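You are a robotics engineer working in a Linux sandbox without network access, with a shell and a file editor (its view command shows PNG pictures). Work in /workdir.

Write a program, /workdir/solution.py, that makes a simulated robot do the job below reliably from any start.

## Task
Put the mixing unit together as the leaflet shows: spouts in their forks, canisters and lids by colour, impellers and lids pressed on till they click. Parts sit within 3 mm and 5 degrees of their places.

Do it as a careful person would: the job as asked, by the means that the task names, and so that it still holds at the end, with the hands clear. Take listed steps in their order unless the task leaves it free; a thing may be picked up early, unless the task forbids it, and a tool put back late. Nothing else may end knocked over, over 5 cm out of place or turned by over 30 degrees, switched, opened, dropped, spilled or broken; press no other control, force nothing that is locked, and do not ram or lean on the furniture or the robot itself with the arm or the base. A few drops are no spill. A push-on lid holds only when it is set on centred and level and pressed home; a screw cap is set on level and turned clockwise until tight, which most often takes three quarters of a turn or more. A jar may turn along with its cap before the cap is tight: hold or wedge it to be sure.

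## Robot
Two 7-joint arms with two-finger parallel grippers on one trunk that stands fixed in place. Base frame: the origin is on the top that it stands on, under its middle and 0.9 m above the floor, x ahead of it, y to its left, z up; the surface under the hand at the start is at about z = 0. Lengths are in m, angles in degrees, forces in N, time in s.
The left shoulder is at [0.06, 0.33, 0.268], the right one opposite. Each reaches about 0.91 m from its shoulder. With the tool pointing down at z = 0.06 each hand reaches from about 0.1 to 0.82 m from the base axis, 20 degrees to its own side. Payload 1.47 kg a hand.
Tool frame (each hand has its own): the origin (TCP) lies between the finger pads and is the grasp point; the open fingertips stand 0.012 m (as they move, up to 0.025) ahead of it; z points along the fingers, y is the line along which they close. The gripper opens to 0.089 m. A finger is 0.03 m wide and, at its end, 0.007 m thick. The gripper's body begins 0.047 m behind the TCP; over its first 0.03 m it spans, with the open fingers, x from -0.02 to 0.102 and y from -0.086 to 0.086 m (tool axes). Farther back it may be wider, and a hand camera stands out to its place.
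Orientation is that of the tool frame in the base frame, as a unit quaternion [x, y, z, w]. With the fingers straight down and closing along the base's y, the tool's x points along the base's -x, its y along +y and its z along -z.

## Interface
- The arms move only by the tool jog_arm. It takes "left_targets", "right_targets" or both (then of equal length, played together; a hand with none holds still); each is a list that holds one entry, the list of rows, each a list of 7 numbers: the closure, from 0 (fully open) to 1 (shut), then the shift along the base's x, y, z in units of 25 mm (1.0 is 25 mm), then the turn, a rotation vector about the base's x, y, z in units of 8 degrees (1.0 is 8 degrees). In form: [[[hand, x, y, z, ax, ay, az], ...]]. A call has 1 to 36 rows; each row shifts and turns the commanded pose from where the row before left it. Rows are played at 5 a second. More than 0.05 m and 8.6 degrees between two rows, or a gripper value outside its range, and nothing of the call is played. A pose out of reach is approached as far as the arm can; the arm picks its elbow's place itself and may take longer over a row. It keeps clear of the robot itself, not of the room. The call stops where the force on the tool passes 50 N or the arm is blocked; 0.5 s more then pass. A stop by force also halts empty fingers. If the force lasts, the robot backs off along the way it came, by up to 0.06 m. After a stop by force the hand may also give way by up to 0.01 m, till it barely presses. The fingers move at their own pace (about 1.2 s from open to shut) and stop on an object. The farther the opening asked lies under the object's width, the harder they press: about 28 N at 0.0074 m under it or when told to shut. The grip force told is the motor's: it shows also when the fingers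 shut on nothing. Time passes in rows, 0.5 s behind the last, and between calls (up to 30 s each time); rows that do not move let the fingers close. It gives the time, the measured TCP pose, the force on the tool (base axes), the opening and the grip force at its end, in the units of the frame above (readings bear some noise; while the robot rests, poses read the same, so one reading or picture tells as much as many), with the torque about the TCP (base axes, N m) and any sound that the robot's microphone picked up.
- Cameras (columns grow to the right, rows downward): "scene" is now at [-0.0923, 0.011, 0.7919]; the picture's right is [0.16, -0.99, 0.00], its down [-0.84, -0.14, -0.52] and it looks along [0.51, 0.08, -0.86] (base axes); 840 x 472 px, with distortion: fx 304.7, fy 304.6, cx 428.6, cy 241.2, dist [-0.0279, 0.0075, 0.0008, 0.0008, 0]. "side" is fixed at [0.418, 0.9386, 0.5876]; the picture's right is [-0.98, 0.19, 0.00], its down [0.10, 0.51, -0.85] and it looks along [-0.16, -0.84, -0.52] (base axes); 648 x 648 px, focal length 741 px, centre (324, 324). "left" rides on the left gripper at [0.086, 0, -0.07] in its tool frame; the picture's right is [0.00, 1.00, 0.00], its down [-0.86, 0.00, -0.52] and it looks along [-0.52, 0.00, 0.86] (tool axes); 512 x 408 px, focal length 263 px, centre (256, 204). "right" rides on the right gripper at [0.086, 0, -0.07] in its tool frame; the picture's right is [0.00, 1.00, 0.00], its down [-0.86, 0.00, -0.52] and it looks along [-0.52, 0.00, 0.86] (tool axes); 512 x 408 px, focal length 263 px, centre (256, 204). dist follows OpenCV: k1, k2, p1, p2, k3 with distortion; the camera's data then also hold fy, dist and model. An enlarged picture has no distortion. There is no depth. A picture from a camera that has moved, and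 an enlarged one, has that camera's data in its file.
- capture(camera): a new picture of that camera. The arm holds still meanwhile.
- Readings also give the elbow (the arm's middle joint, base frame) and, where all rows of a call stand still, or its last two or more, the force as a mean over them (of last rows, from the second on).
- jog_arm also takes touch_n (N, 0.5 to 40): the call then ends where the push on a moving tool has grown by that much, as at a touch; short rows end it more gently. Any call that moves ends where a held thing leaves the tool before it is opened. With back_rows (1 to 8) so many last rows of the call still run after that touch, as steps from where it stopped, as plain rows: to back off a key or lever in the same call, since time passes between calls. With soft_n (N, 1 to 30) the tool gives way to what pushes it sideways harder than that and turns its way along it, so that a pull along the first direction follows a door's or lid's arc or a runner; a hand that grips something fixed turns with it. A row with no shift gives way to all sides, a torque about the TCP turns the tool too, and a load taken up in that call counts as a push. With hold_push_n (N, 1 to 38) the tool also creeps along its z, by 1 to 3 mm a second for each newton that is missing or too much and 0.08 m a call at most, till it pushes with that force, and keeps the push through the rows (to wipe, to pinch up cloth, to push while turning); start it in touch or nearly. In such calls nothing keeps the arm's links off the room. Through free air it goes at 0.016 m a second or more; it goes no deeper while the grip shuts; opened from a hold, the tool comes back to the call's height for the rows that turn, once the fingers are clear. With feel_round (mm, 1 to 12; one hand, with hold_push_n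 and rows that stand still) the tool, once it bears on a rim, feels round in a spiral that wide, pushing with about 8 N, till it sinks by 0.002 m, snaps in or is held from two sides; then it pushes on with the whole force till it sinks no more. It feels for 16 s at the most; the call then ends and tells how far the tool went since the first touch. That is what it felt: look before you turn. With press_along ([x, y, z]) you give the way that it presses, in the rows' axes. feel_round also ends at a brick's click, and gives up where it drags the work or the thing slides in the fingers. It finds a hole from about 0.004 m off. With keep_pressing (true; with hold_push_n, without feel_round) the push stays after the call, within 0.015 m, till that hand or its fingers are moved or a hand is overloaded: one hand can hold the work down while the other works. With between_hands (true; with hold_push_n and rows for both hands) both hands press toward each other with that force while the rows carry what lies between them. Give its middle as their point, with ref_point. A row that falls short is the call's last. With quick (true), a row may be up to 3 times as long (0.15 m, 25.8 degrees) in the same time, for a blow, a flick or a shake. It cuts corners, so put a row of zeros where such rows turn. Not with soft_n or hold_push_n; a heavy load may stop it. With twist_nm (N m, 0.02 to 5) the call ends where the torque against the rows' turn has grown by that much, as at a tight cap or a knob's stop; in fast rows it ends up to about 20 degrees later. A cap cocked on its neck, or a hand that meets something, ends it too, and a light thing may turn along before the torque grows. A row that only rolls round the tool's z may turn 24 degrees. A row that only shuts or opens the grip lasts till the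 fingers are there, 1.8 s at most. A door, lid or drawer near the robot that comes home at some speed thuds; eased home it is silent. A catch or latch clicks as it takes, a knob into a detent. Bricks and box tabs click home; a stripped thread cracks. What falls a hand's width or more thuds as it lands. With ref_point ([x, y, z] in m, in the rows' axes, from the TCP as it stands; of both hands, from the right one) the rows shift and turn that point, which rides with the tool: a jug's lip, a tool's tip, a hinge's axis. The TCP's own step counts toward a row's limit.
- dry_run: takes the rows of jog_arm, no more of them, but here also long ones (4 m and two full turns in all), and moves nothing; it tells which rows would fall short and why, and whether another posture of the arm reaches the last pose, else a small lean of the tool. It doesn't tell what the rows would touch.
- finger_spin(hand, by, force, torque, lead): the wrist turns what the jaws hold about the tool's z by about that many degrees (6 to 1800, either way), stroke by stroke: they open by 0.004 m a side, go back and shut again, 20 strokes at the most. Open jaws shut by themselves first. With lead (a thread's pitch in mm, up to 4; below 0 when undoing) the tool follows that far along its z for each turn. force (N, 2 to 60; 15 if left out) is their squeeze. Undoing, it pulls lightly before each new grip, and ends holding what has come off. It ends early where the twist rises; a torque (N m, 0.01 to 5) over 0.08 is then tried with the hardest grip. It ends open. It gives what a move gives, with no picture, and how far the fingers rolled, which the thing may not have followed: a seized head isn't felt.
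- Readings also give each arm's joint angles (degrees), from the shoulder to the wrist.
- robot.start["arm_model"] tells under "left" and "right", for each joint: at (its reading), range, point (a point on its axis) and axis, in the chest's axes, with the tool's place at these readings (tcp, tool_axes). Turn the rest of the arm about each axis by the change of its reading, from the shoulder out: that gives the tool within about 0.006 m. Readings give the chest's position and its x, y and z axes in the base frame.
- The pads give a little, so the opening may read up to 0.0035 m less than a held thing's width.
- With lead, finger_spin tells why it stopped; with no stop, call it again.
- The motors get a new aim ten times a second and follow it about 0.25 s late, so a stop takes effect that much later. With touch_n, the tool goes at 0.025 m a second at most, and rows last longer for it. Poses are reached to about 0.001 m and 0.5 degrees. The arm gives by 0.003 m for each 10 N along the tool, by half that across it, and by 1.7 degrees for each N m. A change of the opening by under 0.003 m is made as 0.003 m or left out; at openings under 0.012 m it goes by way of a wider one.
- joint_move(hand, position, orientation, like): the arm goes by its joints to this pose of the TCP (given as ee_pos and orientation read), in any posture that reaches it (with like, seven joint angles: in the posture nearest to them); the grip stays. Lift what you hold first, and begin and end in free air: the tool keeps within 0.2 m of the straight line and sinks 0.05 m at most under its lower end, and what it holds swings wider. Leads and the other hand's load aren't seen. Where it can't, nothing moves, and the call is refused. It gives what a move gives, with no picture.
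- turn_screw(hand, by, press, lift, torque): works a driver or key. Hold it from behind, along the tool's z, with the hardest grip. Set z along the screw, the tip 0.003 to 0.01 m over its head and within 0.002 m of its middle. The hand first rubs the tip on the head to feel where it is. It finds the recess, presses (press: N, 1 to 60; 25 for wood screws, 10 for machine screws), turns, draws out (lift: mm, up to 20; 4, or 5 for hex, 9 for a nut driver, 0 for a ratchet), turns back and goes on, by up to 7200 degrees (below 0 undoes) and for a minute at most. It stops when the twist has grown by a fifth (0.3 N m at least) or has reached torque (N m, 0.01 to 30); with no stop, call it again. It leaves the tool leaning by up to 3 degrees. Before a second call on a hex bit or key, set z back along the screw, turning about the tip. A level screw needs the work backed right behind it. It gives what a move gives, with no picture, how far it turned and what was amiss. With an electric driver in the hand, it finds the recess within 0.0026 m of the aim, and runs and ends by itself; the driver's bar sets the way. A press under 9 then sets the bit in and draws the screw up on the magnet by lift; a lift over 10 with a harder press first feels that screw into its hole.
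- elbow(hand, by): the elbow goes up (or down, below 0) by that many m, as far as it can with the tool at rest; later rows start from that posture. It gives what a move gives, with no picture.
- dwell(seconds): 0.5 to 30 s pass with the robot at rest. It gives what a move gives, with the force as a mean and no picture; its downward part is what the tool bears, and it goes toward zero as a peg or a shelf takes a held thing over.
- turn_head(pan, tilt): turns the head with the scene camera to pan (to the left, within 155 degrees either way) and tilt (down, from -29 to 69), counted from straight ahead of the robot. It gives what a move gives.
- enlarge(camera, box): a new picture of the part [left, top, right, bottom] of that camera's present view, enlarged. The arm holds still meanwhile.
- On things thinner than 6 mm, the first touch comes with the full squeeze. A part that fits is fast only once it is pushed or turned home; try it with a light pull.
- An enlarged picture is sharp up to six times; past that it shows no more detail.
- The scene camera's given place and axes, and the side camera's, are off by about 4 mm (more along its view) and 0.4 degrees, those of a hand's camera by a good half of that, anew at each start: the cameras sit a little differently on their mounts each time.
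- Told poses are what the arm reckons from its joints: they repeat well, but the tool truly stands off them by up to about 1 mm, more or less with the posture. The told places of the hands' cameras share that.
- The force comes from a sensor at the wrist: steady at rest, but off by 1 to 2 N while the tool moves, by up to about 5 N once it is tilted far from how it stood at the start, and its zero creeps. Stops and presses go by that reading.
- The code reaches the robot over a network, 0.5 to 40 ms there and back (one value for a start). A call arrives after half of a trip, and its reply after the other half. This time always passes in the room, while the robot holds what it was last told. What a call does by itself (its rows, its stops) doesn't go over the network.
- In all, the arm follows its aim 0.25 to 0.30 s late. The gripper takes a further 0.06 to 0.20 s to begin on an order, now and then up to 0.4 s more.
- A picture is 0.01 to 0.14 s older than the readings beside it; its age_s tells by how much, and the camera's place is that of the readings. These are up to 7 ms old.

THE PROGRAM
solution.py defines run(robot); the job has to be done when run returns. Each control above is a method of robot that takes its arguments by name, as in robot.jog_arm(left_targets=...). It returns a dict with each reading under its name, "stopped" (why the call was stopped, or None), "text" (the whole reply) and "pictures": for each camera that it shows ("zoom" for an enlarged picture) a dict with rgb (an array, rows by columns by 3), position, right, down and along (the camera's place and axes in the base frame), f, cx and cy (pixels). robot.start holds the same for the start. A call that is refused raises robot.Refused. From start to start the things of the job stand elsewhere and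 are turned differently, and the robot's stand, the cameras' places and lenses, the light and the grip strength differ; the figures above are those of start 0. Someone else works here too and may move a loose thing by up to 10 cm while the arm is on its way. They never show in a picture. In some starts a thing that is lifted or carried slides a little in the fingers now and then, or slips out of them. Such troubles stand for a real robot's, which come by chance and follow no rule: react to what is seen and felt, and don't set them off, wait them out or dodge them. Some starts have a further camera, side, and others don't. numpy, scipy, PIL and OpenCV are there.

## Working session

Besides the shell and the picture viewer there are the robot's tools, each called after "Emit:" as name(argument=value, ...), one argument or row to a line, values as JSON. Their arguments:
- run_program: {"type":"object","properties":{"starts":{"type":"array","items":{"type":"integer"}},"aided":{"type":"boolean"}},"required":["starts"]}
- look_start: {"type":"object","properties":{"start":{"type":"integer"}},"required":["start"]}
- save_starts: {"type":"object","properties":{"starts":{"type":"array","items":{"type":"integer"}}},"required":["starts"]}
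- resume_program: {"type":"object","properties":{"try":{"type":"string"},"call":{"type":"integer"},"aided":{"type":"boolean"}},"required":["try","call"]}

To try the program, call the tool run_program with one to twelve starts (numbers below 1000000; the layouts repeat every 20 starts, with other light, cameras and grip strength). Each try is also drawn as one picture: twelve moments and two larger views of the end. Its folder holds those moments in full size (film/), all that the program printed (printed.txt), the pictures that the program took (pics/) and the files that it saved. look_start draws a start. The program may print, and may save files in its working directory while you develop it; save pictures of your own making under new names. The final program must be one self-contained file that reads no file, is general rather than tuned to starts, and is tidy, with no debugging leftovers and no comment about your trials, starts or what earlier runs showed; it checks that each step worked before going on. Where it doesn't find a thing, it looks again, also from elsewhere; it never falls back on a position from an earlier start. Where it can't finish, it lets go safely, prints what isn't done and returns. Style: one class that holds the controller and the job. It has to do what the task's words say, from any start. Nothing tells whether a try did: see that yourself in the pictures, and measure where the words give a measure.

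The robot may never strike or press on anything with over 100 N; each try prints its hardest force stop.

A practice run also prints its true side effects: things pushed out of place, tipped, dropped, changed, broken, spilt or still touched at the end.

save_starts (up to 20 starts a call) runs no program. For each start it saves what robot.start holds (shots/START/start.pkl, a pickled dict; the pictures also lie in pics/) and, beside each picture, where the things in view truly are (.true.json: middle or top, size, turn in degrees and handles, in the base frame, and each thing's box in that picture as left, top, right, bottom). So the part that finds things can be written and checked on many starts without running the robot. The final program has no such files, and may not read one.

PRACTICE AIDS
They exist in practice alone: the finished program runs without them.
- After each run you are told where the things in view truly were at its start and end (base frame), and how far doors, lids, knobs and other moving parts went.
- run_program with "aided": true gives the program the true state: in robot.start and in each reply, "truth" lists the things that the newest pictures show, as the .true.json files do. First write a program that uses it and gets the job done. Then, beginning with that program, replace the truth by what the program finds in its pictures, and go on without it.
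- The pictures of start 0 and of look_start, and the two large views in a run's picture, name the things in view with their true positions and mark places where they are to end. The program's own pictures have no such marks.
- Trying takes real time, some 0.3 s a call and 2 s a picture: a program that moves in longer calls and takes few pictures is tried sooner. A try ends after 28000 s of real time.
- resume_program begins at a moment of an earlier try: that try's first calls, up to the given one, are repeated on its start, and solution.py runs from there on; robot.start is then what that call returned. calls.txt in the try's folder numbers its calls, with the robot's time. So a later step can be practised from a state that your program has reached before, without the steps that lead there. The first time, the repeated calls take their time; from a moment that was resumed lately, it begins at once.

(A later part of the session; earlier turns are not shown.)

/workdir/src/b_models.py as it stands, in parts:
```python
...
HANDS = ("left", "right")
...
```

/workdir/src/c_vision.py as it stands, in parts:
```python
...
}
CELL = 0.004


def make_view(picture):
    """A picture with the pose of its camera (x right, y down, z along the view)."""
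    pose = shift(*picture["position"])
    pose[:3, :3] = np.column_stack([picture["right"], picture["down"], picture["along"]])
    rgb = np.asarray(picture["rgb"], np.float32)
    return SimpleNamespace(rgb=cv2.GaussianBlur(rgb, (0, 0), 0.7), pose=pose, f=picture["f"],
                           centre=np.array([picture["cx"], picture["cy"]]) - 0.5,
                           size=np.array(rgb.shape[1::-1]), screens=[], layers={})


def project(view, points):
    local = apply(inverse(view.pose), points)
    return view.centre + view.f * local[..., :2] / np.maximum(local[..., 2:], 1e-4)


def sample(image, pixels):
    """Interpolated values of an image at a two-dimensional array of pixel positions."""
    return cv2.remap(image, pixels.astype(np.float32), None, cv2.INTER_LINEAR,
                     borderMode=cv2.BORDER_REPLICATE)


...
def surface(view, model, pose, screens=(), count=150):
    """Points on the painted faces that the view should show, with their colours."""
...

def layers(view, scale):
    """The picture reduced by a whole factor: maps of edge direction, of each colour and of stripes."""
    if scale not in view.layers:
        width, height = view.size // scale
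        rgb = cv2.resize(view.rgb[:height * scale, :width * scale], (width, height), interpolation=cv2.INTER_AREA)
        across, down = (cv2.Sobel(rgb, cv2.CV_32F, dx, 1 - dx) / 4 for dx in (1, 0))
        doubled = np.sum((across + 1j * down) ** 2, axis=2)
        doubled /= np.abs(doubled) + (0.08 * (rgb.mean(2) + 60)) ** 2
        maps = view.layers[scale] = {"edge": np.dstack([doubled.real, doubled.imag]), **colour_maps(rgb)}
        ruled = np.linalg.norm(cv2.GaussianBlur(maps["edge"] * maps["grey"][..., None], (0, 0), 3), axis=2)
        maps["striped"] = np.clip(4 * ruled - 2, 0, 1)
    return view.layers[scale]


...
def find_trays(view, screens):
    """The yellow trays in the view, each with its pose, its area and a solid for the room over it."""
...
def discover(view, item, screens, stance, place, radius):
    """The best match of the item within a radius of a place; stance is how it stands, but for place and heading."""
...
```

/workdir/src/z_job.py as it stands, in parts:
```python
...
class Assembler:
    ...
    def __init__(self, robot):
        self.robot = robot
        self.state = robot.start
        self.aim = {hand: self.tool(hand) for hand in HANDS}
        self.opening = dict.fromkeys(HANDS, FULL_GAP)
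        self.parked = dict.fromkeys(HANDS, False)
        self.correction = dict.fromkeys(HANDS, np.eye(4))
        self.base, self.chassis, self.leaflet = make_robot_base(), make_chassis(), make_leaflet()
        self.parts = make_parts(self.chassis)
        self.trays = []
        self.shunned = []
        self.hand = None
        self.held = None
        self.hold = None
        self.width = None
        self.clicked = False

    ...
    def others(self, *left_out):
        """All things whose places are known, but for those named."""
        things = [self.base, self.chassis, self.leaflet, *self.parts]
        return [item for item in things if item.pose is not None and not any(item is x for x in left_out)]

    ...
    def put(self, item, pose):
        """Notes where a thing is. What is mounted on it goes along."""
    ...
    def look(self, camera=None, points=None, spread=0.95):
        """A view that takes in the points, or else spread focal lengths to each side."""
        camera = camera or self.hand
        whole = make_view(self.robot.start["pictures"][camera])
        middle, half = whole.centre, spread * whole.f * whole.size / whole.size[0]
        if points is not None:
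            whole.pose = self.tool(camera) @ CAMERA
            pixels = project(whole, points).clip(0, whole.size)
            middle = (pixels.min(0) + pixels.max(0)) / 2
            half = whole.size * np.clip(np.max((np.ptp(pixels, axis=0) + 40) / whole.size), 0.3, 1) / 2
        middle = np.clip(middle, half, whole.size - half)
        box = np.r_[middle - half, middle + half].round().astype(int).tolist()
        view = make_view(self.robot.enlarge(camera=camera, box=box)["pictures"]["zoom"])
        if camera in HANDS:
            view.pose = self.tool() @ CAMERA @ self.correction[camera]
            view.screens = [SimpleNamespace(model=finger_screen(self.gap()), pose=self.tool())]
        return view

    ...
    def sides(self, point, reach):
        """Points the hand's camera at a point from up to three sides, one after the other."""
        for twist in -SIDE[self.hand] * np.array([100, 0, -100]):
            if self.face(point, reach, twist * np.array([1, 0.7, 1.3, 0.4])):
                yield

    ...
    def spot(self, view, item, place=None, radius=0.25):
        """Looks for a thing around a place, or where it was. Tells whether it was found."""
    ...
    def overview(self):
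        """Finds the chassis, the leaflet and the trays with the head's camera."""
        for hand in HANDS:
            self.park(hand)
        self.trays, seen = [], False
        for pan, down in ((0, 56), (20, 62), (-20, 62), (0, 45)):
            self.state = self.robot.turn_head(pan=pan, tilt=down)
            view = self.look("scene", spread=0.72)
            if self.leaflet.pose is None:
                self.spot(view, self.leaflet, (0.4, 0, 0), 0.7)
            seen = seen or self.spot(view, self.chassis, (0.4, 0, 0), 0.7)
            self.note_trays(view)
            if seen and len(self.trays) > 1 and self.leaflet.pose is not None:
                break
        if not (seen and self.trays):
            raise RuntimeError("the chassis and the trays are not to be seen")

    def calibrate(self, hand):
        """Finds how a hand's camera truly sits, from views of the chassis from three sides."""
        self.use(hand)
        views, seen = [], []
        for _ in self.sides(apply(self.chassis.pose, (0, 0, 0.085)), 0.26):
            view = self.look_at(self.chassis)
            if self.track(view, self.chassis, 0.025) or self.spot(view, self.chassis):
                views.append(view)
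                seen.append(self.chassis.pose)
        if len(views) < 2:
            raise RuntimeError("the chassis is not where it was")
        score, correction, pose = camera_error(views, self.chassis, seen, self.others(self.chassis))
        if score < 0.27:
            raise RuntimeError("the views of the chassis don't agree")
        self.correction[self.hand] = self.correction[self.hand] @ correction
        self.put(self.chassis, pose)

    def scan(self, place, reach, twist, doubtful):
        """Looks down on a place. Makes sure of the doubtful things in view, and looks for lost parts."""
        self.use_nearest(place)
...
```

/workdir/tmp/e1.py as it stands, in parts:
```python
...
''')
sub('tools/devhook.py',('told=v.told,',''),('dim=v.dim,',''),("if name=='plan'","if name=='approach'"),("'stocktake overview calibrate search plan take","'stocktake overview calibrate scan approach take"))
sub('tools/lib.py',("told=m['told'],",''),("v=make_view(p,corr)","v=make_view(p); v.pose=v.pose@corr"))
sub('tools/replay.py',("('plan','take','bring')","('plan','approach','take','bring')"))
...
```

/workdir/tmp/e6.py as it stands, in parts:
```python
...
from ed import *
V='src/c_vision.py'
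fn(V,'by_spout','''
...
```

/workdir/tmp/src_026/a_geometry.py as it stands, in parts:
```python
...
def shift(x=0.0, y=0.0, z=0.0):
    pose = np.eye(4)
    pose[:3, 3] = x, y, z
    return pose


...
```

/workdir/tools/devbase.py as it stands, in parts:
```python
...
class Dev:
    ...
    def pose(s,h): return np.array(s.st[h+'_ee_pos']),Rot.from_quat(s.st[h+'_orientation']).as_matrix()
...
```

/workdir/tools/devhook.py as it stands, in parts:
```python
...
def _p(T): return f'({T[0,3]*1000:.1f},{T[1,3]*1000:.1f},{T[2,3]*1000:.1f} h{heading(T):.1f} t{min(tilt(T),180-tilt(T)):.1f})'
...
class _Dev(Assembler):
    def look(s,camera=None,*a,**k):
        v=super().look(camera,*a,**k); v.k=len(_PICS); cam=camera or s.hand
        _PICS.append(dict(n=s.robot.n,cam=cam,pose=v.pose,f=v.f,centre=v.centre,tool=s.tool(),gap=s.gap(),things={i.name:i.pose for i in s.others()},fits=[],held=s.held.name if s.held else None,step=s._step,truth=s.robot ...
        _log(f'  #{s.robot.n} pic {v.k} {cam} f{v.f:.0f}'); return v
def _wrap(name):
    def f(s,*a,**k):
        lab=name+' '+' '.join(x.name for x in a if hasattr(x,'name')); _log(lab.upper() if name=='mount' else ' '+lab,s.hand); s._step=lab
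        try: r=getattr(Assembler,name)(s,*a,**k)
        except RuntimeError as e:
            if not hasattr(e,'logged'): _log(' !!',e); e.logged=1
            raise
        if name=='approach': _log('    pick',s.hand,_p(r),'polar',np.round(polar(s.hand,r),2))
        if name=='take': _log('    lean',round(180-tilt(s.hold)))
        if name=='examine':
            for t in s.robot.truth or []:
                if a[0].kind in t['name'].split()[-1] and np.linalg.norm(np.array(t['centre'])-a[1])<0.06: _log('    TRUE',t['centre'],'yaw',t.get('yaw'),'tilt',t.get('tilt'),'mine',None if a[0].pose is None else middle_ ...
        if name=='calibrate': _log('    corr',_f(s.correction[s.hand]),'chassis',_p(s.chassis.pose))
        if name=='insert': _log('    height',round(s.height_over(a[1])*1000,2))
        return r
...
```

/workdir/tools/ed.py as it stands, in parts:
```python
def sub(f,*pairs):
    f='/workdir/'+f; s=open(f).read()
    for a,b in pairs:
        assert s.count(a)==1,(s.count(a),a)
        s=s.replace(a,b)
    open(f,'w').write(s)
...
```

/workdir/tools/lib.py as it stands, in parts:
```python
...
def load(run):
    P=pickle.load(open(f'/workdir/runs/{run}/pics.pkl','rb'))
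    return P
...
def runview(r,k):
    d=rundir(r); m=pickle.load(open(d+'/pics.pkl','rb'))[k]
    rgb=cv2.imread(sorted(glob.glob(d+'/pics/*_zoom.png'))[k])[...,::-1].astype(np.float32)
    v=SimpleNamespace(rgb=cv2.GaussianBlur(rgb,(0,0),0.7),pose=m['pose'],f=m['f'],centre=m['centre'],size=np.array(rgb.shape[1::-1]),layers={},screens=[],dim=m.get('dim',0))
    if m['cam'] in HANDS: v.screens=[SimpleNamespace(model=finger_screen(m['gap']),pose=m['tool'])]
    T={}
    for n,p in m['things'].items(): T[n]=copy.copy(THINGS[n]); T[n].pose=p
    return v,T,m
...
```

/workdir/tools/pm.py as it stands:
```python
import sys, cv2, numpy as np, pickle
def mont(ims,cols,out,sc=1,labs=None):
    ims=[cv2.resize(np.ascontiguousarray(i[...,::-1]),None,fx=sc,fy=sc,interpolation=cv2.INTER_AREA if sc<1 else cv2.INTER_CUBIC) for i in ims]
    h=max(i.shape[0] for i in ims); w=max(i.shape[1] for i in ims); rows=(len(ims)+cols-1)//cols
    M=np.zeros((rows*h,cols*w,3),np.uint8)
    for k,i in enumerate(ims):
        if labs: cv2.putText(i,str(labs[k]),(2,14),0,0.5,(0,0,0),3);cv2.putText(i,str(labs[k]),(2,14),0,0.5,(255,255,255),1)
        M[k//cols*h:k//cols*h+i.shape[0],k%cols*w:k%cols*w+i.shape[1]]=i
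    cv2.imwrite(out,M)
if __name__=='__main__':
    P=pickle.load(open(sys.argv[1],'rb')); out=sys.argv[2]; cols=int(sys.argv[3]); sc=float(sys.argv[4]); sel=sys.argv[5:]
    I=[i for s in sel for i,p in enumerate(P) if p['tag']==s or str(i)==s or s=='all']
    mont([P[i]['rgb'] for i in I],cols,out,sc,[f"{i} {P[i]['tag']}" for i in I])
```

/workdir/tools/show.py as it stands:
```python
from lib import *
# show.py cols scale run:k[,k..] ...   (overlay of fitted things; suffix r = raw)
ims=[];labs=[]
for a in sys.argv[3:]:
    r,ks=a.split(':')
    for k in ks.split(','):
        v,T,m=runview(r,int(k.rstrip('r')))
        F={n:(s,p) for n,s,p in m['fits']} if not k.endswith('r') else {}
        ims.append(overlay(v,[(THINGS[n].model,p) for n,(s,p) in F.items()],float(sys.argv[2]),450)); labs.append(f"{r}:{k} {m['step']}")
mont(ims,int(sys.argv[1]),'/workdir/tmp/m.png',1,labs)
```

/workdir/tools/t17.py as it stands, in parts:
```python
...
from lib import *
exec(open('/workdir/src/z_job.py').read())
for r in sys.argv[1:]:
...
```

View /workdir/tmp/m.png

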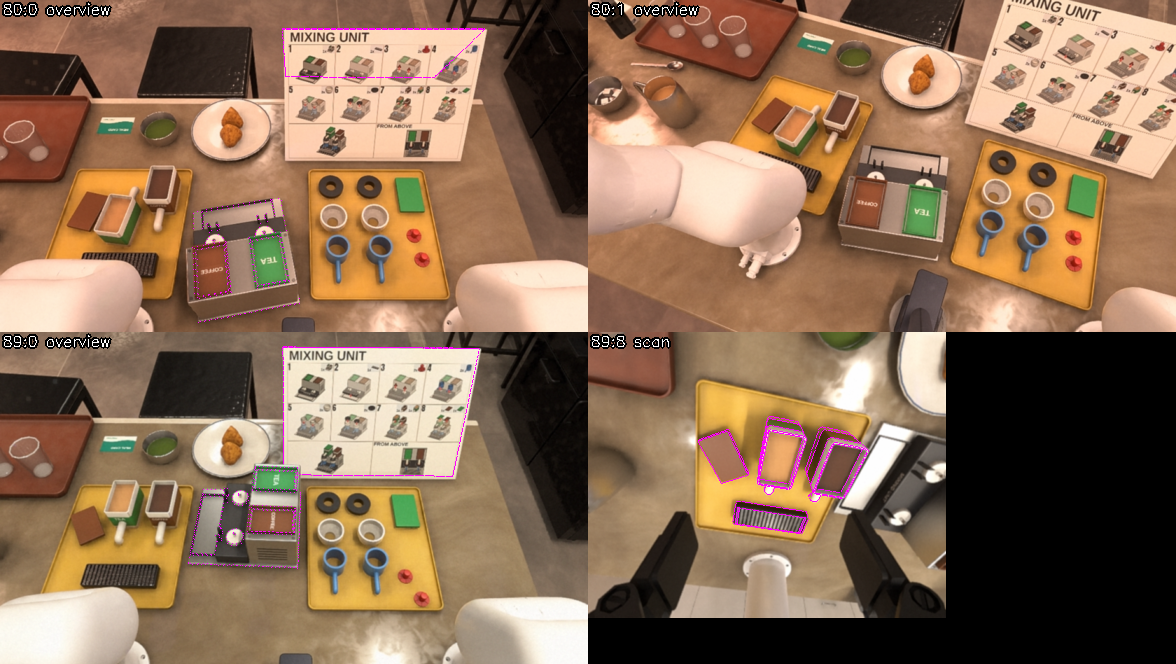

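```bash
cd /workdir && grep -v "jog_arm\|dry" runs/027_start89/log.txt | sed -n '/stocktake/,/MOUNT PAN/p' | cut -c1-120 | head -50; grep -v "jog_arm\|dry" runs/027_start89/log.txt | sed -n '/MOUNT TEA CHAMBER/,$p' | head -60 | cut -c1-140
```

```text
 stocktake  right
 scan  right
  #26 pic 7 right f269
    disc tea chamber 0.27 (274.8,-165.2,4.0 h-179.7 t0.0) 1.8s
    disc coffee chamber 0.27 (274.8,-165.2,4.0 h-179.7 t0.0) 1.8s
    disc tea impeller 0.81 (253.3,-228.9,4.0 h0.0 t0.0) 0.1s
    disc coffee impeller 0.78 (204.2,-255.0,4.0 h0.0 t0.0) 0.1s
 scan  right
  #30 pic 8 left f269
    disc tea canister 0.62 (405.0,379.7,4.0 h-179.8 t0.0) 3.8s
    disc coffee canister 0.69 (404.7,293.4,4.0 h179.9 t0.0) 1.2s
    disc pan 0.67 (245.0,361.0,4.0 h-0.1 t0.0) 1.7s
    disc coffee lid 0.69 (365.3,465.3,4.0 h30.2 t0.0) 0.5s
 scan  left
  #33 pic 9 left f269
 scan  left
  #37 pic 10 right f269
    disc tea chamber 0.27 (275.2,-164.9,4.0 h-179.8 t0.0) 1.7s
    disc coffee chamber 0.27 (275.2,-164.9,4.0 h-179.8 t0.0) 1.8s
    disc tea lid 0.77 (409.6,-249.9,4.0 h-0.4 t0.0) 0.3s
 scan  right
  #40 pic 11 right f269
    disc tea chamber 0.40 (275.0,-79.3,4.0 h179.6 t0.0) 2.4s
 scan  right
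  #44 pic 12 left f269
    disc tea funnel 0.27 (326.5,240.9,4.0 h0.0 t0.0) 0.6s
MOUNT PAN left
 stocktake  right
 scan  right
  #283 t675.7 elbow hand=right by=0.068 [-54.5, -517.9, 270.5] F [0.2, -0.2, 0.2] g 0.0887 J [41, 55, -168, 151, 10, 84,
  #287 pic 73 right f269
    reg chassis 0.51 d [-0.5 -0.3 0.0 0.0 0.0 -0.0]
    reg tea lid 0.77 d [1.6 1.0 0.0 0.0 0.0 0.2]
MOUNT COFFEE CHAMBER right
 hunt coffee chamber right
  #291 pic 74 left f269
  #294 pic 75 left f269
  #297 pic 76 left f269
    tumble coffee chamber seed [416.0, 125.0, 98.0] ev 0 0.61 (422.6,124.9,40.0 h89.1 t0.7) T1 15.6s
    tumble coffee chamber seed [428.0, 161.0, 74.0] ev 0 0.62 (422.7,125.0,40.0 h89.1 t0.6) T1 13.3s
    tumble coffee chamber seed [384.0, 113.0, 126.0] ev -2 0.28 (399.3,127.5,72.3 h79.4 t85.8) T94 14.0s
    tumble coffee chamber seed [360.0, 69.0, 198.0] ev -32 0.09 (348.7,44.5,158.6 h-107.4 t24.7) T25 14.0s
    tumble coffee chamber seed [444.0, 137.0, 130.0] ev -7 0.26 (425.8,131.2,70.5 h90.6 t14.8) T15 14.7s
    tumble coffee chamber seed [456.0, 125.0, 78.0] ev 0 0.60 (422.7,125.1,40.0 h89.2 t0.5) T0 14.7s
    tumble coffee chamber seed [348.0, 33.0, 174.0] ev -27 0.10 (352.3,43.4,161.0 h-111.7 t24.1) T24 14.0s
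    tumble coffee chamber seed [412.0, 165.0, 118.0] ev 0 0.53 (423.1,125.2,41.6 h89.2 t0.7) T1 14.3s
    tumble coffee chamber seed [336.0, -3.0, 150.0] ev -0 0.11 (318.4,24.4,166.7 h86.9 t86.1) T94 14.4s
    tumble coffee chamber seed [324.0, -39.0, 126.0] ev -9 0.08 (307.1,-64.0,67.6 h-150.4 t6.5) T7 13.3s
  #298 t736.8 elbow hand=left by=0.1402 [407.6, 185.4, 272.2] F [0.0, -1.7, 0.3] g 0.0887 J [130, 42, -124, 127, 34, 82,
  #301 pic 77 left f269
MOUNT TEA CHAMBER left
 take tea chamber left
 approach tea chamber left
  #146 pic 31 left f408
    reg tea chamber 0.75 d [-0.2 -0.1 -0.0 0.0 0.0 0.3]
    pick left (275.2,-79.3,46.6 h-160.1 t0.0) polar [  0.46 -62.27 -97.88]
  #149 pic 32 left f286
    reg tea chamber 0.72 d [0.2 0.1 0.0 0.0 0.0 0.0]
  #151 pic 33 left f286
    reg tea chamber 0.68 d [0.3 -0.8 0.0 0.0 0.0 0.3]
    lean 0
 bring tea chamber left
  #157 pic 34 left f269
    reg tea chamber 0.75 d [0.0 0.0 0.0 0.0 -0.0 0.2]
    reg chassis 0.62 d [0.4 0.1 0.0 0.0 0.0 -0.0]
  #159 pic 35 left f286
    reg tea chamber 0.73 d [-0.0 -0.0 0.0 -0.0 0.0 -0.0]
    reg chassis 0.53 d [0.2 0.2 0.0 0.0 0.0 0.1]
 insert tea chamber left
    height 0.0
 let_go  left
  #165 pic 36 left f367
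    reg tea chamber 0.64 d [-1.1 -0.9 0.0 0.0 0.0 0.0]
MOUNT COFFEE CHAMBER left
 hunt coffee chamber left
  #168 pic 37 left f269
  #171 pic 38 left f269
  #174 pic 39 left f269
    tumble coffee chamber seed [416.0, 126.0, 98.0] ev 0 0.59 (422.3,123.8,39.6 h87.4 t1.2) T1 17.5s
    tumble coffee chamber seed [356.0, 70.0, 194.0] ev -15 0.11 (332.2,55.5,191.7 h-60.4 t76.3) T104 16.3s
    tumble coffee chamber seed [432.0, 162.0, 78.0] ev 0 0.36 (427.4,131.4,42.3 h89.9 t12.9) T13 17.6s
    tumble coffee chamber seed [384.0, 114.0, 126.0] ev -0 0.25 (406.1,104.1,67.9 h81.1 t58.7) T59 16.8s
    tumble coffee chamber seed [444.0, 138.0, 130.0] ev -6 0.27 (421.0,130.7,62.0 h86.7 t5.8) T6 15.5s
    tumble coffee chamber seed [456.0, 122.0, 78.0] ev 0 0.61 (423.2,125.1,81.1 h88.3 t5.7) T174 15.0s
    tumble coffee chamber seed [348.0, 30.0, 174.0] ev -15 0.11 (370.7,42.7,181.7 h-54.3 t75.4) T75 14.2s
    tumble coffee chamber seed [412.0, 166.0, 118.0] ev 0 0.49 (422.7,125.4,41.9 h88.8 t0.8) T1 14.9s
    tumble coffee chamber seed [336.0, -6.0, 150.0] ev -0 0.11 (316.5,20.1,167.9 h100.6 t84.3) T96 15.0s
    tumble coffee chamber seed [320.0, -42.0, 126.0] ev -12 0.08 (310.0,-61.0,68.6 h-147.1 t7.8) T8 15.2s
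  #177 pic 40 left f269
  #180 pic 41 left f269
  #183 pic 42 left f269
    tumble coffee chamber seed [408.0, 134.0, 98.0] ev 0 0.77 (422.3,124.5,39.6 h86.8 t0.6) T1 15.9s
    tumble coffee chamber seed [316.0, 94.0, 194.0] ev -0 0.08 (316.9,96.8,226.4 h-6.4 t6.3) T174 14.5s
    tumble coffee chamber seed [412.0, 174.0, 78.0] ev 0 0.38 (421.4,122.8,45.4 h85.6 t6.4) T6 15.5s
    tumble coffee chamber seed [336.0, 110.0, 158.0] ev -25 0.17 (392.3,116.2,129.0 h-12.5 t43.8) T136 15.5s
    tumble coffee chamber seed [368.0, 122.0, 114.0] ev -31 0.15 (379.9,124.0,80.8 h5.4 t15.0) T15 15.4s
    tumble coffee chamber seed [408.0, 170.0, 126.0] ev -2 0.27 (429.4,106.4,61.7 h87.3 t36.4) T36 16.3s
    tumble coffee chamber seed [312.0, 54.0, 174.0] ev -35 0.13 (272.0,62.7,186.2 h52.1 t33.5) T146 16.3s
    tumble coffee chamber seed [308.0, 14.0, 150.0] ev -0 0.11 (316.6,29.1,114.0 h106.6 t27.5) T28 16.3s
    tumble coffee chamber seed [428.0, 130.0, 138.0] ev -1 0.30 (422.7,125.4,73.6 h86.2 t15.6) T16 15.8s
    tumble coffee chamber seed [448.0, 146.0, 82.0] ev 0 0.72 (422.4,124.3,39.8 h86.9 t0.4) T0 15.9s
  #186 pic 43 left f269
  #189 pic 44 left f269
  #192 pic 45 left f269
    tumble coffee chamber seed [438.0, 134.0, 98.0] ev 0 0.73 (422.3,125.5,40.6 h88.3 t0.5) T1 15.7s
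    tumble coffee chamber seed [470.0, 162.0, 110.0] ev 0 0.41 (422.1,126.7,84.3 h-136.4 t7.3) T173 15.5s
    tumble coffee chamber seed [442.0, 174.0, 78.0] ev 0 0.62 (422.4,125.2,40.5 h-168.5 t0.8) T1 16.1s
    tumble coffee chamber seed [514.0, 130.0, 146.0] ev -0 0.15 (466.9,121.9,124.0 h-122.0 t4.5) T175 16.4s
    tumble coffee chamber seed [478.0, 118.0, 110.0] ev -0 0.22 (443.5,124.0,60.7 h92.1 t0.5) T0 15.5s
    tumble coffee chamber seed [458.0, 138.0, 58.0] ev 0 0.74 (422.3,125.5,40.6 h88.3 t0.5) T0 16.3s
```

```bash
cd /workdir/tools; python show.py 3 0.8 89:7r,10r,11r
```

```text
(no output)
```

View /workdir/tmp/m.png

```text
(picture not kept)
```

```bash
cd /workdir/tools; cat > wb.py <<'E'
from lib import *
def chroma(px):
    px=px[(px.max(1)<245)&(px.min(1)>12)]
    if len(px)<10: return np.full(3,np.nan)
    l=np.log(px); return np.r_[np.median(l[:,0]-l[:,1]),np.median(l[:,2]-l[:,1]),np.median(px[:,1])]
D={}; seen=set()
for d in sorted(glob.glob('/workdir/runs/02[0-7]_*')):
    r=os.path.basename(d); n=int(r.split('start')[-1])
    if n in seen or not os.path.exists(d+'/pics.pkl'): continue
    seen.add(n); P=load(r)
    for cam in ('scene','left','right'):
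        ks=[k for k,m in enumerate(P) if m['cam']==cam and m['step'].split()[0] in('overview','calibrate') and any(f[0]=='chassis' for f in m['fits'])][:1 if cam=='scene' else 3]
        px={}
        for k in ks:
            v,T,m=runview(r,k); pose=[f[2] for f in m['fits'] if f[0]=='chassis'][-1]
            sp,co=surface(v,THINGS['chassis'].model,pose,[THINGS['robot']],1500); c=sample(v.rgb,project(v,sp)[:,None])[:,0]
            for name in set(co): px.setdefault(name,[]).append(c[co==name])
            a=v.rgb[::4,::4].reshape(-1,3); px.setdefault('all',[]).append(a[a.mean(1)>60])
            h,s,val=cv2.split(cv2.cvtColor(a[None],cv2.COLOR_RGB2HSV)); px.setdefault('tray',[]).append(a[((h>28)&(h<62)&(s>0.58)&(val>130))[0]])
            b=a[a.max(1)<245]; px.setdefault('bright',[]).append(b[np.argsort(-b.min(1))[:len(b)//20]])
        if ks: D[n,cam]={name:chroma(np.concatenate(p)) for name,p in px.items()}
pickle.dump(D,open('/workdir/tmp/wb.pkl','wb'))
names=['all','tray','bright','black','white','green','brown']
for grp in (('scene',),('left','right')):
    keys=[k for k in D if k[1] in grp]; X=np.array([[D[k].get(n,np.full(3,np.nan)) for n in names] for k in keys])
    mu=np.nanmedian(X,0); C=X[...,:2]-mu[:,:2]; cast=np.nanmedian(C,1)
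    print(grp,len(keys),'cast sd',cast.std(0).round(3),'min',cast.min(0).round(2),'max',cast.max(0).round(2),'corr',np.corrcoef(cast.T)[0,1].round(2))
    for i,n in enumerate(names): print(f'  {n:7s} mean',mu[i].round(3).tolist(),'resid sd',np.nanstd(C[:,i]-cast,0).round(3).tolist(),'max',np.nanmax(abs(C[:,i]-cast),0).round(3).tolist(),'val',np.nanpercentile(X[:,i,2],[0,100]).round())
    o=np.argsort(cast[:,0]-cast[:,1]); print('  ',[(keys[i],cast[i].round(2).tolist()) for i in [*o[:3],*o[-5:]]])
E
OMP_NUM_THREADS=1 python wb.py
```

```text
('scene',) 42 cast sd [0.04 0.03] min [-0.05 -0.11] max [0.18 0.06] corr -0.74
  all     mean [0.14300000667572021, -0.14800000190734863, 122.11299896240234] resid sd [0.006000000052154064, 0.020999999716877937] max [0.020999999716877937, 0.06499999761581421] val [102. 138.]
  tray    mean [0.23999999463558197, -0.7839999794960022, 152.66299438476562] resid sd [0.004000000189989805, 0.013000000268220901] max [0.012000000104308128, 0.05299999937415123] val [121. 167.]
  bright  mean [0.028999999165534973, -0.03799999877810478, 229.68800354003906] resid sd [0.014999999664723873, 0.019999999552965164] max [0.050999999046325684, 0.061000000685453415] val [191. 241.]
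  black   mean [0.03200000151991844, -0.017999999225139618, 57.5890007019043] resid sd [0.008999999612569809, 0.00800000037997961] max [0.02199999988079071, 0.02199999988079071] val [47. 69.]
  white   mean [0.03500000014901161, -0.05700000002980232, 212.1840057373047] resid sd [0.017999999225139618, 0.013000000268220901] max [0.09600000083446503, 0.04800000041723251] val [177. 224.]
  green   mean [-0.7049999833106995, -0.5389999747276306, 157.56100463867188] resid sd [0.06599999964237213, 0.03200000151991844] max [0.23600000143051147, 0.10400000214576721] val [126. 186.]
  brown   mean [0.37299999594688416, -0.2669999897480011, 93.86499786376953] resid sd [0.03400000184774399, 0.03700000047683716] max [0.09000000357627869, 0.1289999932050705] val [ 62. 124.]
   [((60, 'scene'), [-0.05000000074505806, 0.05999999865889549]), ((88, 'scene'), [-0.029999999329447746, 0.03999999910593033]), ((50, 'scene'), [-0.019999999552965164, 0.03999999910593033]), ((74, 'scene'), [0.05000000074505806, -0.03999999910593033]), ((89, 'scene'), [0.029999999329447746, -0.05999999865889549]), ((0, 'scene'), [0.03999999910593033, -0.07000000029802322]), ((99, 'scene'), [0.07000000029802322, -0.05999999865889549]), ((80, 'scene'), [0.18000000715255737, -0.10999999940395355])]
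('left', 'right') 82 cast sd [0.05 0.04] min [-0.16 -0.19] max [0.25 0.12] corr -0.83
  all     mean [0.1550000011920929, -0.2409999966621399, 128.60000610351562] resid sd [0.004999999888241291, 0.004999999888241291] max [0.023000000044703484, 0.01899999938905239] val [105. 144.]
  tray    mean [0.25099998712539673, -0.8109999895095825, 147.6649932861328] resid sd [0.004999999888241291, 0.02500000037252903] max [0.017000000923871994, 0.07999999821186066] val [126. 165.]
  bright  mean [0.03400000184774399, -0.05000000074505806, 221.8979949951172] resid sd [0.013000000268220901, 0.012000000104308128] max [0.04800000041723251, 0.05400000140070915] val [177. 231.]
  black   mean [0.04100000113248825, -0.035999998450279236, 75.53099822998047] resid sd [0.008999999612569809, 0.007000000216066837] max [0.03400000184774399, 0.024000000208616257] val [54. 99.]
  white   mean [0.04399999976158142, -0.06199999898672104, 203.68600463867188] resid sd [0.006000000052154064, 0.00800000037997961] max [0.028999999165534973, 0.023000000044703484] val [164. 217.]
  green   mean [-0.5649999976158142, -0.4880000054836273, 142.08700561523438] resid sd [0.07100000232458115, 0.050999999046325684] max [0.15000000596046448, 0.09300000220537186] val [104. 186.]
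  brown   mean [0.3440000116825104, -0.2409999966621399, 95.19599914550781] resid sd [0.023000000044703484, 0.024000000208616257] max [0.0729999989271164, 0.08100000023841858] val [ 70. 123.]
   [((19, 'right'), [-0.15000000596046448, 0.10000000149011612]), ((81, 'right'), [-0.1599999964237213, 0.05999999865889549]), ((94, 'right'), [-0.05999999865889549, 0.11999999731779099]), ((40, 'right'), [0.05000000074505806, -0.05000000074505806]), ((91, 'right'), [0.05000000074505806, -0.05000000074505806]), ((9, 'right'), [0.07000000029802322, -0.03999999910593033]), ((43, 'left'), [0.09000000357627869, -0.07999999821186066]), ((89, 'right'), [0.25, -0.1899999976158142])]
```

Emit:
save_starts(
  starts=[1000,1001,1002,1003,1004,1005,1006,1007,1008,1009,1010,1011,1012,1013,1014,1015,1016,1017,1018,1019],
)

```text
shots/1000: start.pkl, pics/000_scene.true.json, pics/000_right.true.json, pics/000_left.true.json, pics/000_side.true.json
shots/1001: start.pkl, pics/000_scene.true.json, pics/000_right.true.json, pics/000_left.true.json, pics/000_side.true.json
shots/1002: start.pkl, pics/000_scene.true.json, pics/000_right.true.json, pics/000_left.true.json, pics/000_side.true.json
shots/1003: start.pkl, pics/000_scene.true.json, pics/000_right.true.json, pics/000_left.true.json, pics/000_side.true.json
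shots/1004: start.pkl, pics/000_scene.true.json, pics/000_right.true.json, pics/000_left.true.json, pics/000_side.true.json
shots/1005: start.pkl, pics/000_scene.true.json, pics/000_right.true.json, pics/000_left.true.json, pics/000_side.true.json
shots/1006: start.pkl, pics/000_scene.true.json, pics/000_right.true.json, pics/000_left.true.json, pics/000_side.true.json
shots/1007: start.pkl, pics/000_scene.true.json, pics/000_right.true.json, pics/000_left.true.json, pics/000_side.true.json
shots/1008: start.pkl, pics/000_scene.true.json, pics/000_right.true.json, pics/000_left.true.json, pics/000_side.true.json
shots/1009: start.pkl, pics/000_scene.true.json, pics/000_right.true.json, pics/000_left.true.json, pics/000_side.true.json
shots/1010: start.pkl, pics/000_scene.true.json, pics/000_right.true.json, pics/000_left.true.json, pics/000_side.true.json
shots/1011: start.pkl, pics/000_scene.true.json, pics/000_right.true.json, pics/000_left.true.json, pics/000_side.true.json
shots/1012: start.pkl, pics/000_scene.true.json, pics/000_right.true.json, pics/000_left.true.json, pics/000_side.true.json
shots/1013: start.pkl, pics/000_scene.true.json, pics/000_right.true.json, pics/000_left.true.json, pics/000_side.true.json
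shots/1014: start.pkl, pics/000_scene.true.json, pics/000_right.true.json, pics/000_left.true.json, pics/000_side.true.json
shots/1015: start.pkl, pics/000_scene.true.json, pics/000_right.true.json, pics/000_left.true.json, pics/000_side.true.json
shots/1016: start.pkl, pics/000_scene.true.json, pics/000_right.true.json, pics/000_left.true.json, pics/000_side.true.json
shots/1017: start.pkl, pics/000_scene.true.json, pics/000_right.true.json, pics/000_left.true.json, pics/000_side.true.json
shots/1018: start.pkl, pics/000_scene.true.json, pics/000_right.true.json, pics/000_left.true.json, pics/000_side.true.json
shots/1019: start.pkl, pics/000_scene.true.json, pics/000_right.true.json, pics/000_left.true.json, pics/000_side.true.json
```

Emit:
save_starts(
  starts=[1020,1021,1022,1023,1024,1025,1026,1027,1028,1029,1030,1031,1032,1033,1034,1035,1036,1037,1038,1039],
)

```text
shots/1020: start.pkl, pics/000_scene.true.json, pics/000_right.true.json, pics/000_left.true.json, pics/000_side.true.json
shots/1021: start.pkl, pics/000_scene.true.json, pics/000_right.true.json, pics/000_left.true.json, pics/000_side.true.json
shots/1022: start.pkl, pics/000_scene.true.json, pics/000_right.true.json, pics/000_left.true.json, pics/000_side.true.json
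shots/1023: start.pkl, pics/000_scene.true.json, pics/000_right.true.json, pics/000_left.true.json, pics/000_side.true.json
shots/1024: start.pkl, pics/000_scene.true.json, pics/000_right.true.json, pics/000_left.true.json, pics/000_side.true.json
shots/1025: start.pkl, pics/000_scene.true.json, pics/000_right.true.json, pics/000_left.true.json, pics/000_side.true.json
shots/1026: start.pkl, pics/000_scene.true.json, pics/000_right.true.json, pics/000_left.true.json, pics/000_side.true.json
shots/1027: start.pkl, pics/000_scene.true.json, pics/000_right.true.json, pics/000_left.true.json, pics/000_side.true.json
shots/1028: start.pkl, pics/000_scene.true.json, pics/000_right.true.json, pics/000_left.true.json, pics/000_side.true.json
shots/1029: start.pkl, pics/000_scene.true.json, pics/000_right.true.json, pics/000_left.true.json, pics/000_side.true.json
shots/1030: start.pkl, pics/000_scene.true.json, pics/000_right.true.json, pics/000_left.true.json, pics/000_side.true.json
shots/1031: start.pkl, pics/000_scene.true.json, pics/000_right.true.json, pics/000_left.true.json, pics/000_side.true.json
shots/1032: start.pkl, pics/000_scene.true.json, pics/000_right.true.json, pics/000_left.true.json, pics/000_side.true.json
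shots/1033: start.pkl, pics/000_scene.true.json, pics/000_right.true.json, pics/000_left.true.json, pics/000_side.true.json
shots/1034: start.pkl, pics/000_scene.true.json, pics/000_right.true.json, pics/000_left.true.json, pics/000_side.true.json
shots/1035: start.pkl, pics/000_scene.true.json, pics/000_right.true.json, pics/000_left.true.json, pics/000_side.true.json
shots/1036: start.pkl, pics/000_scene.true.json, pics/000_right.true.json, pics/000_left.true.json, pics/000_side.true.json
shots/1037: start.pkl, pics/000_scene.true.json, pics/000_right.true.json, pics/000_left.true.json, pics/000_side.true.json
shots/1038: start.pkl, pics/000_scene.true.json, pics/000_right.true.json, pics/000_left.true.json, pics/000_side.true.json
shots/1039: start.pkl, pics/000_scene.true.json, pics/000_right.true.json, pics/000_left.true.json, pics/000_side.true.json
```

Emit:
save_starts(
  starts=[1040,1041,1042,1043,1044,1045,1046,1047,1048,1049,1050,1051,1052,1053,1054,1055,1056,1057,1058,1059],
)

```text
shots/1040: start.pkl, pics/000_scene.true.json, pics/000_right.true.json, pics/000_left.true.json, pics/000_side.true.json
shots/1041: start.pkl, pics/000_scene.true.json, pics/000_right.true.json, pics/000_left.true.json, pics/000_side.true.json
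shots/1042: start.pkl, pics/000_scene.true.json, pics/000_right.true.json, pics/000_left.true.json, pics/000_side.true.json
shots/1043: start.pkl, pics/000_scene.true.json, pics/000_right.true.json, pics/000_left.true.json, pics/000_side.true.json
shots/1044: start.pkl, pics/000_scene.true.json, pics/000_right.true.json, pics/000_left.true.json, pics/000_side.true.json
shots/1045: start.pkl, pics/000_scene.true.json, pics/000_right.true.json, pics/000_left.true.json, pics/000_side.true.json
shots/1046: start.pkl, pics/000_scene.true.json, pics/000_right.true.json, pics/000_left.true.json, pics/000_side.true.json
shots/1047: start.pkl, pics/000_scene.true.json, pics/000_right.true.json, pics/000_left.true.json, pics/000_side.true.json
shots/1048: start.pkl, pics/000_scene.true.json, pics/000_right.true.json, pics/000_left.true.json, pics/000_side.true.json
shots/1049: start.pkl, pics/000_scene.true.json, pics/000_right.true.json, pics/000_left.true.json, pics/000_side.true.json
shots/1050: start.pkl, pics/000_scene.true.json, pics/000_right.true.json, pics/000_left.true.json, pics/000_side.true.json
shots/1051: start.pkl, pics/000_scene.true.json, pics/000_right.true.json, pics/000_left.true.json, pics/000_side.true.json
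shots/1052: start.pkl, pics/000_scene.true.json, pics/000_right.true.json, pics/000_left.true.json, pics/000_side.true.json
shots/1053: start.pkl, pics/000_scene.true.json, pics/000_right.true.json, pics/000_left.true.json, pics/000_side.true.json
shots/1054: start.pkl, pics/000_scene.true.json, pics/000_right.true.json, pics/000_left.true.json, pics/000_side.true.json
shots/1055: start.pkl, pics/000_scene.true.json, pics/000_right.true.json, pics/000_left.true.json, pics/000_side.true.json
shots/1056: start.pkl, pics/000_scene.true.json, pics/000_right.true.json, pics/000_left.true.json, pics/000_side.true.json
shots/1057: start.pkl, pics/000_scene.true.json, pics/000_right.true.json, pics/000_left.true.json, pics/000_side.true.json
shots/1058: start.pkl, pics/000_scene.true.json, pics/000_right.true.json, pics/000_left.true.json, pics/000_side.true.json
shots/1059: start.pkl, pics/000_scene.true.json, pics/000_right.true.json, pics/000_left.true.json, pics/000_side.true.json
```

```bash
cd /workdir/tools; cat > wb2.py <<'E'
from lib import *
rows=[]
for d in sorted(glob.glob('/workdir/shots/*')):
    n=int(os.path.basename(d)); S=pickle.load(open(d+'/start.pkl','rb'))
    for cam in ('scene','left','right'):
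        im=S['pictures'][cam]['rgb'].astype(np.float32); a=cv2.GaussianBlur(im,(0,0),0.7)[::2,::2].reshape(-1,3); a=a[a.mean(1)>60]; l=np.log(a+1)
        g=im[...,1]; hp=g-cv2.blur(g,(3,3)); lo=cv2.GaussianBlur(g,(0,0),2)
        noise=1.48*np.median(abs(hp[lo>60]))
        gr=lambda x: np.percentile(np.hypot(cv2.Sobel(x,5,1,0),cv2.Sobel(x,5,0,1)),99.5)
        rows.append((n,cam,np.median(l[:,0]-l[:,1]),np.median(l[:,2]-l[:,1]),im.mean(),noise,gr(g)/gr(lo)))
for grp in (('scene',),('left','right')):
    R=[r for r in rows if r[1] in grp]
    for i,name in enumerate(['R/G','B/G','mean','noise','sharp']):
        o=sorted(R,key=lambda r:r[2+i]); f=lambda r:f'{r[0]}{r[1][0]}:{r[2+i]:.2f}'
        print(grp[0],name,*map(f,o[:4]),'| med',f(o[len(o)//2]),'|',*map(f,o[-4:]))
E
python wb2.py
```

```text
scene R/G 1046s:-0.03 1055s:0.05 1052s:0.05 1002s:0.05 | med 1008s:0.12 | 1030s:0.18 1005s:0.18 1040s:0.19 3s:0.21
scene B/G 1005s:-0.19 1027s:-0.18 0s:-0.17 1s:-0.17 | med 1054s:-0.12 | 1002s:-0.06 1021s:-0.06 11s:-0.03 1046s:0.03
scene mean 0s:94.46 11s:99.03 2s:105.28 4s:106.23 | med 1028s:121.23 | 1027s:142.78 1040s:144.14 1039s:151.38 1004s:160.38
scene noise 1043s:0.99 2s:0.99 1010s:0.99 1015s:0.99 | med 5s:1.32 | 1029s:2.30 1032s:2.30 4s:2.30 9s:2.30
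scene sharp 18s:2.25 1005s:2.26 1022s:2.30 1050s:2.30 | med 1052s:2.57 | 1044s:2.95 1006s:2.97 1036s:2.99 1046s:3.00
left R/G 19r:-0.08 1049l:0.01 1052r:0.03 1056r:0.04 | med 1029l:0.13 | 1054l:0.20 18l:0.20 9r:0.21 1001l:0.21
left B/G 9r:-0.25 1051r:-0.24 1027l:-0.23 10l:-0.21 | med 1004l:-0.15 | 1011r:-0.06 1052r:-0.05 19r:-0.02 1046r:-0.01
left mean 1031l:98.57 1022r:104.08 1040l:104.50 1051r:105.01 | med 1028r:123.72 | 1028l:146.81 1046l:147.54 6l:149.56 1004r:150.19
left noise 1012l:1.15 1013r:1.15 1017r:1.15 1030r:1.15 | med 1030l:1.97 | 1039l:3.12 1050r:3.12 7l:3.12 1007r:3.29
left sharp 1043r:1.85 1045l:1.88 1012l:1.95 1040r:1.99 | med 1027l:2.70 | 1039l:3.43 12r:3.48 1028r:3.48 1053r:3.54
```

```bash
cd /workdir/tools && python - <<'E'
from ed import *
sub('src/c_vision.py',
('''CELL = 0.004
''','''NEUTRAL = np.array([1.04, 1, 0.96])  # how grey looks in the slightly warm light that these bands are for
CELL = 0.004
'''),
('''def make_view(picture):
    """A picture with the pose of its camera (x right, y down, z along the view)."""
''','''def make_view(picture, gains=np.ones(3)):
    """A picture, balanced by the gains, with the pose of its camera (x right, y down, z along the view)."""
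'''),
('''    rgb = np.asarray(picture["rgb"], np.float32)
''','''    rgb = np.minimum(picture["rgb"] * gains, 255 * gains.min()).astype(np.float32)
'''),
('''def layers(view, scale):
''','''def white_balance(views, item, screens):
    """The gains for red, green and blue that make the item's black and white faces neutral."""
    greys = [[NEUTRAL]]
    for view in views:
        spots, colours = surface(view, item.model, item.pose, screens, 1000)
        rgb = sample(view.rgb, project(view, spots)[:, None])[:, 0]
        rgb = rgb[np.isin(colours, ["black", "white"]) & (rgb.min(1) > 12) & (rgb.max(1) < 0.95 * view.rgb.max())]
        greys.append(rgb / rgb.mean(1, keepdims=True))
    return NEUTRAL / np.median(np.concatenate(greys), axis=0)


def layers(view, scale):
'''))
sub('src/z_job.py',
('''        self.base, self.chassis, self.leaflet =''','''        self.gains = {camera: np.ones(3) for camera in ("scene", *HANDS)}
        self.base, self.chassis, self.leaflet ='''),
('''["pictures"]["zoom"])
''','''["pictures"]["zoom"], self.gains[camera])
'''),
('''            seen = seen or self.spot(view, self.chassis, (0.4, 0, 0), 0.7)
''','''            if not seen and self.spot(view, self.chassis, (0.4, 0, 0), 0.7):
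                self.gains["scene"] *= white_balance([view], self.chassis, self.others(self.chassis))
                seen, view = True, self.look("scene", spread=0.72)
'''),
('''        self.put(self.chassis, pose)

    def scan''','''        self.put(self.chassis, pose)
        self.gains[hand] *= white_balance(views, self.chassis, self.others(self.chassis))

    def scan'''),
('''"""Finds how a hand's camera truly sits, from views of the chassis from three sides."""''',
 '''"""Finds how a hand's camera truly sits, and its colour cast, from views of the chassis."""'''),
("        self.correction[self.hand] = self.correction[self.hand] @ correction","        self.correction[hand] = self.correction[hand] @ correction"))
sub('tools/devhook.py',("_PICS.append(dict(n=s.robot.n,cam=cam,","_PICS.append(dict(n=s.robot.n,gains=s.gains[cam].copy(),cam=cam,"),
("'chassis',_p(s.chassis.pose))","'chassis',_p(s.chassis.pose),{c:g.round(2).tolist() for c,g in s.gains.items()})"))
sub('tools/lib.py',("    v=SimpleNamespace(rgb=cv2","    g=m.get('gains',np.ones(3)); rgb=np.minimum(rgb*g,255*g.min()).astype(np.float32)\n    v=SimpleNamespace(rgb=cv2"))
E
cat > wb3.py <<'E'
from lib import *
ims=[]
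for r,ks,k in (('80',[0],0),('89',[4,5,6],10),('81',[4,5,6],7),('81',[4,5,6],8),('020_start19',[4,5,6],6),('85',[0],0)):
    V=[runview(r,j) for j in ks]; ch=copy.copy(THINGS['chassis']); ch.pose=[f[2] for f in V[-1][2]['fits'] if f[0]=='chassis'][-1]
    g=white_balance([v[0] for v in V],ch,[THINGS['robot']]); v,T,m=runview(r,k)
    if m['cam']!=V[0][2]['cam']: continue
    v.rgb=np.minimum(v.rgb*g,255*g.min()).astype(np.float32); ims.append(v.rgb.astype(np.uint8)[:408,:700])
    print(r,k,g.round(2),[(t.pose[:2,3].round(2).tolist(),round(t.area)) for t in find_trays(v,[ch,THINGS['robot']])],end=' ')
    for n in (['leaflet'] if m['cam']=='scene' else ['tea chamber','tea funnel','tea cover','tea lid','tea impeller']):
        print(n,round(discover(v,THINGS[n],[ch,THINGS['robot']],shift(z=0.004*(n!='leaflet')),np.array([0.4,0,0]),0.7)[0],2),end=' ')
    print()
mont(ims,3,'/workdir/tmp/m.png',0.55,['']*len(ims))
E
OMP_NUM_THREADS=1 python wb3.py; cat hl.sh; ./hl.sh 91 60 | tail -60
```

```text
80 0 [0.87 1.05 1.14] [([0.29, 0.38], 5100), ([0.29, -0.16], 5092)] leaflet 0.61 
89 10 [0.8  1.05 1.27] [([0.33, -0.16], 5100)] tea chamber 0.74 tea funnel 0.86 tea cover 0.62 tea lid 0.93 tea impeller 0.73 
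81 7 [1.16 0.97 0.9 ] [([0.33, -0.21], 4958)] tea chamber 0.78 tea funnel 0.84 tea cover 0.79 tea lid 0.87 tea impeller 0.85 
020_start19 6 [1.17 0.98 0.87] [] tea chamber 0.0 tea funnel 0.22 tea cover 0.13 tea lid 0.0 tea impeller 0.0 
85 0 [0.99 1.   1.01] [([0.28, 0.38], 5025), ([0.28, -0.16], 5032)] leaflet 0.7 
#!/bin/bash
# hl.sh start [lines] [from-pattern]: hunt-related log lines
/workdir/tools/lg.sh $1 "${3:-.}" 100000 | grep -E "DROP |!!|tumble|TRUE|^ hunt|^ examine|^ set_down|  lean ([4-9].|1..)|proud" | grep -v DROPPED | sed -E 's/ +tumble [a-z ]+seed/  tb/; s/\.0([],])/\1/g; s/([0-9])\.[0-9]([, )])/\1\2/g' | head -${2:-40}
 !! it slipped out of the fingers
 hunt coffee canister left
  tb [413,244,62] ev 134 0.64 (422,242,3 h-165 t0) T1 12.6s
 examine coffee canister left
  tb [422,243,39] ev 345 0.75 (422,242,3 h-165 t0) T0 12.9s
 !! it slipped out of the fingers
 hunt tea lid left
  tb [434,60,154] ev 88 0.75 (425,65,141 h-27 t82) T82 9.5s
 examine tea lid left
  tb [422,58,143] ev 197 0.72 (425,65,141 h-27 t81) T82 8.7s
 !! something is in the fingers' way
 hunt tea lid left
  tb [427,62,158] ev 90 0.77 (424,65,142 h-27 t82) T82 7.9s
 examine tea lid left
  tb [421,58,143] ev 180 0.68 (425,64,142 h-27 t81) T82 8.1s
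 !! something is in the fingers' way
 hunt tea lid left
  tb [426,62,158] ev 86 0.75 (424,65,141 h-27 t82) T82 8.1s
 examine tea lid left
  tb [421,58,143] ev 191 0.71 (425,65,141 h-27 t81) T82 9.6s
 !! something is in the fingers' way
 hunt tea lid left
  tb [430,62,158] ev 85 0.74 (425,65,141 h-27 t82) T82 8.7s
 examine tea lid left
  tb [422,58,143] ev 179 0.68 (425,65,141 h-27 t81) T82 8.7s
 !! something is in the fingers' way
 hunt tea lid left
  tb [430,58,158] ev 90 0.77 (424,64,141 h-27 t82) T82 8.7s
 examine tea lid left
  tb [421,58,143] ev 164 0.65 (425,64,141 h-27 t81) T82 9.7s
 !! something is in the fingers' way
 hunt tea lid left
  tb [426,62,158] ev 86 0.75 (424,64,141 h-27 t82) T82 7.6s
 examine tea lid left
  tb [421,58,143] ev 170 0.66 (425,64,141 h-27 t81) T82 9.2s
 !! something is in the fingers' way
 hunt tea lid left
  tb [430,58,158] ev 84 0.73 (424,65,141 h-27 t82) T82 8.2s
 examine tea lid left
  tb [421,58,143] ev 185 0.69 (425,64,141 h-27 t81) T82 8.5s
 !! something is in the fingers' way
```

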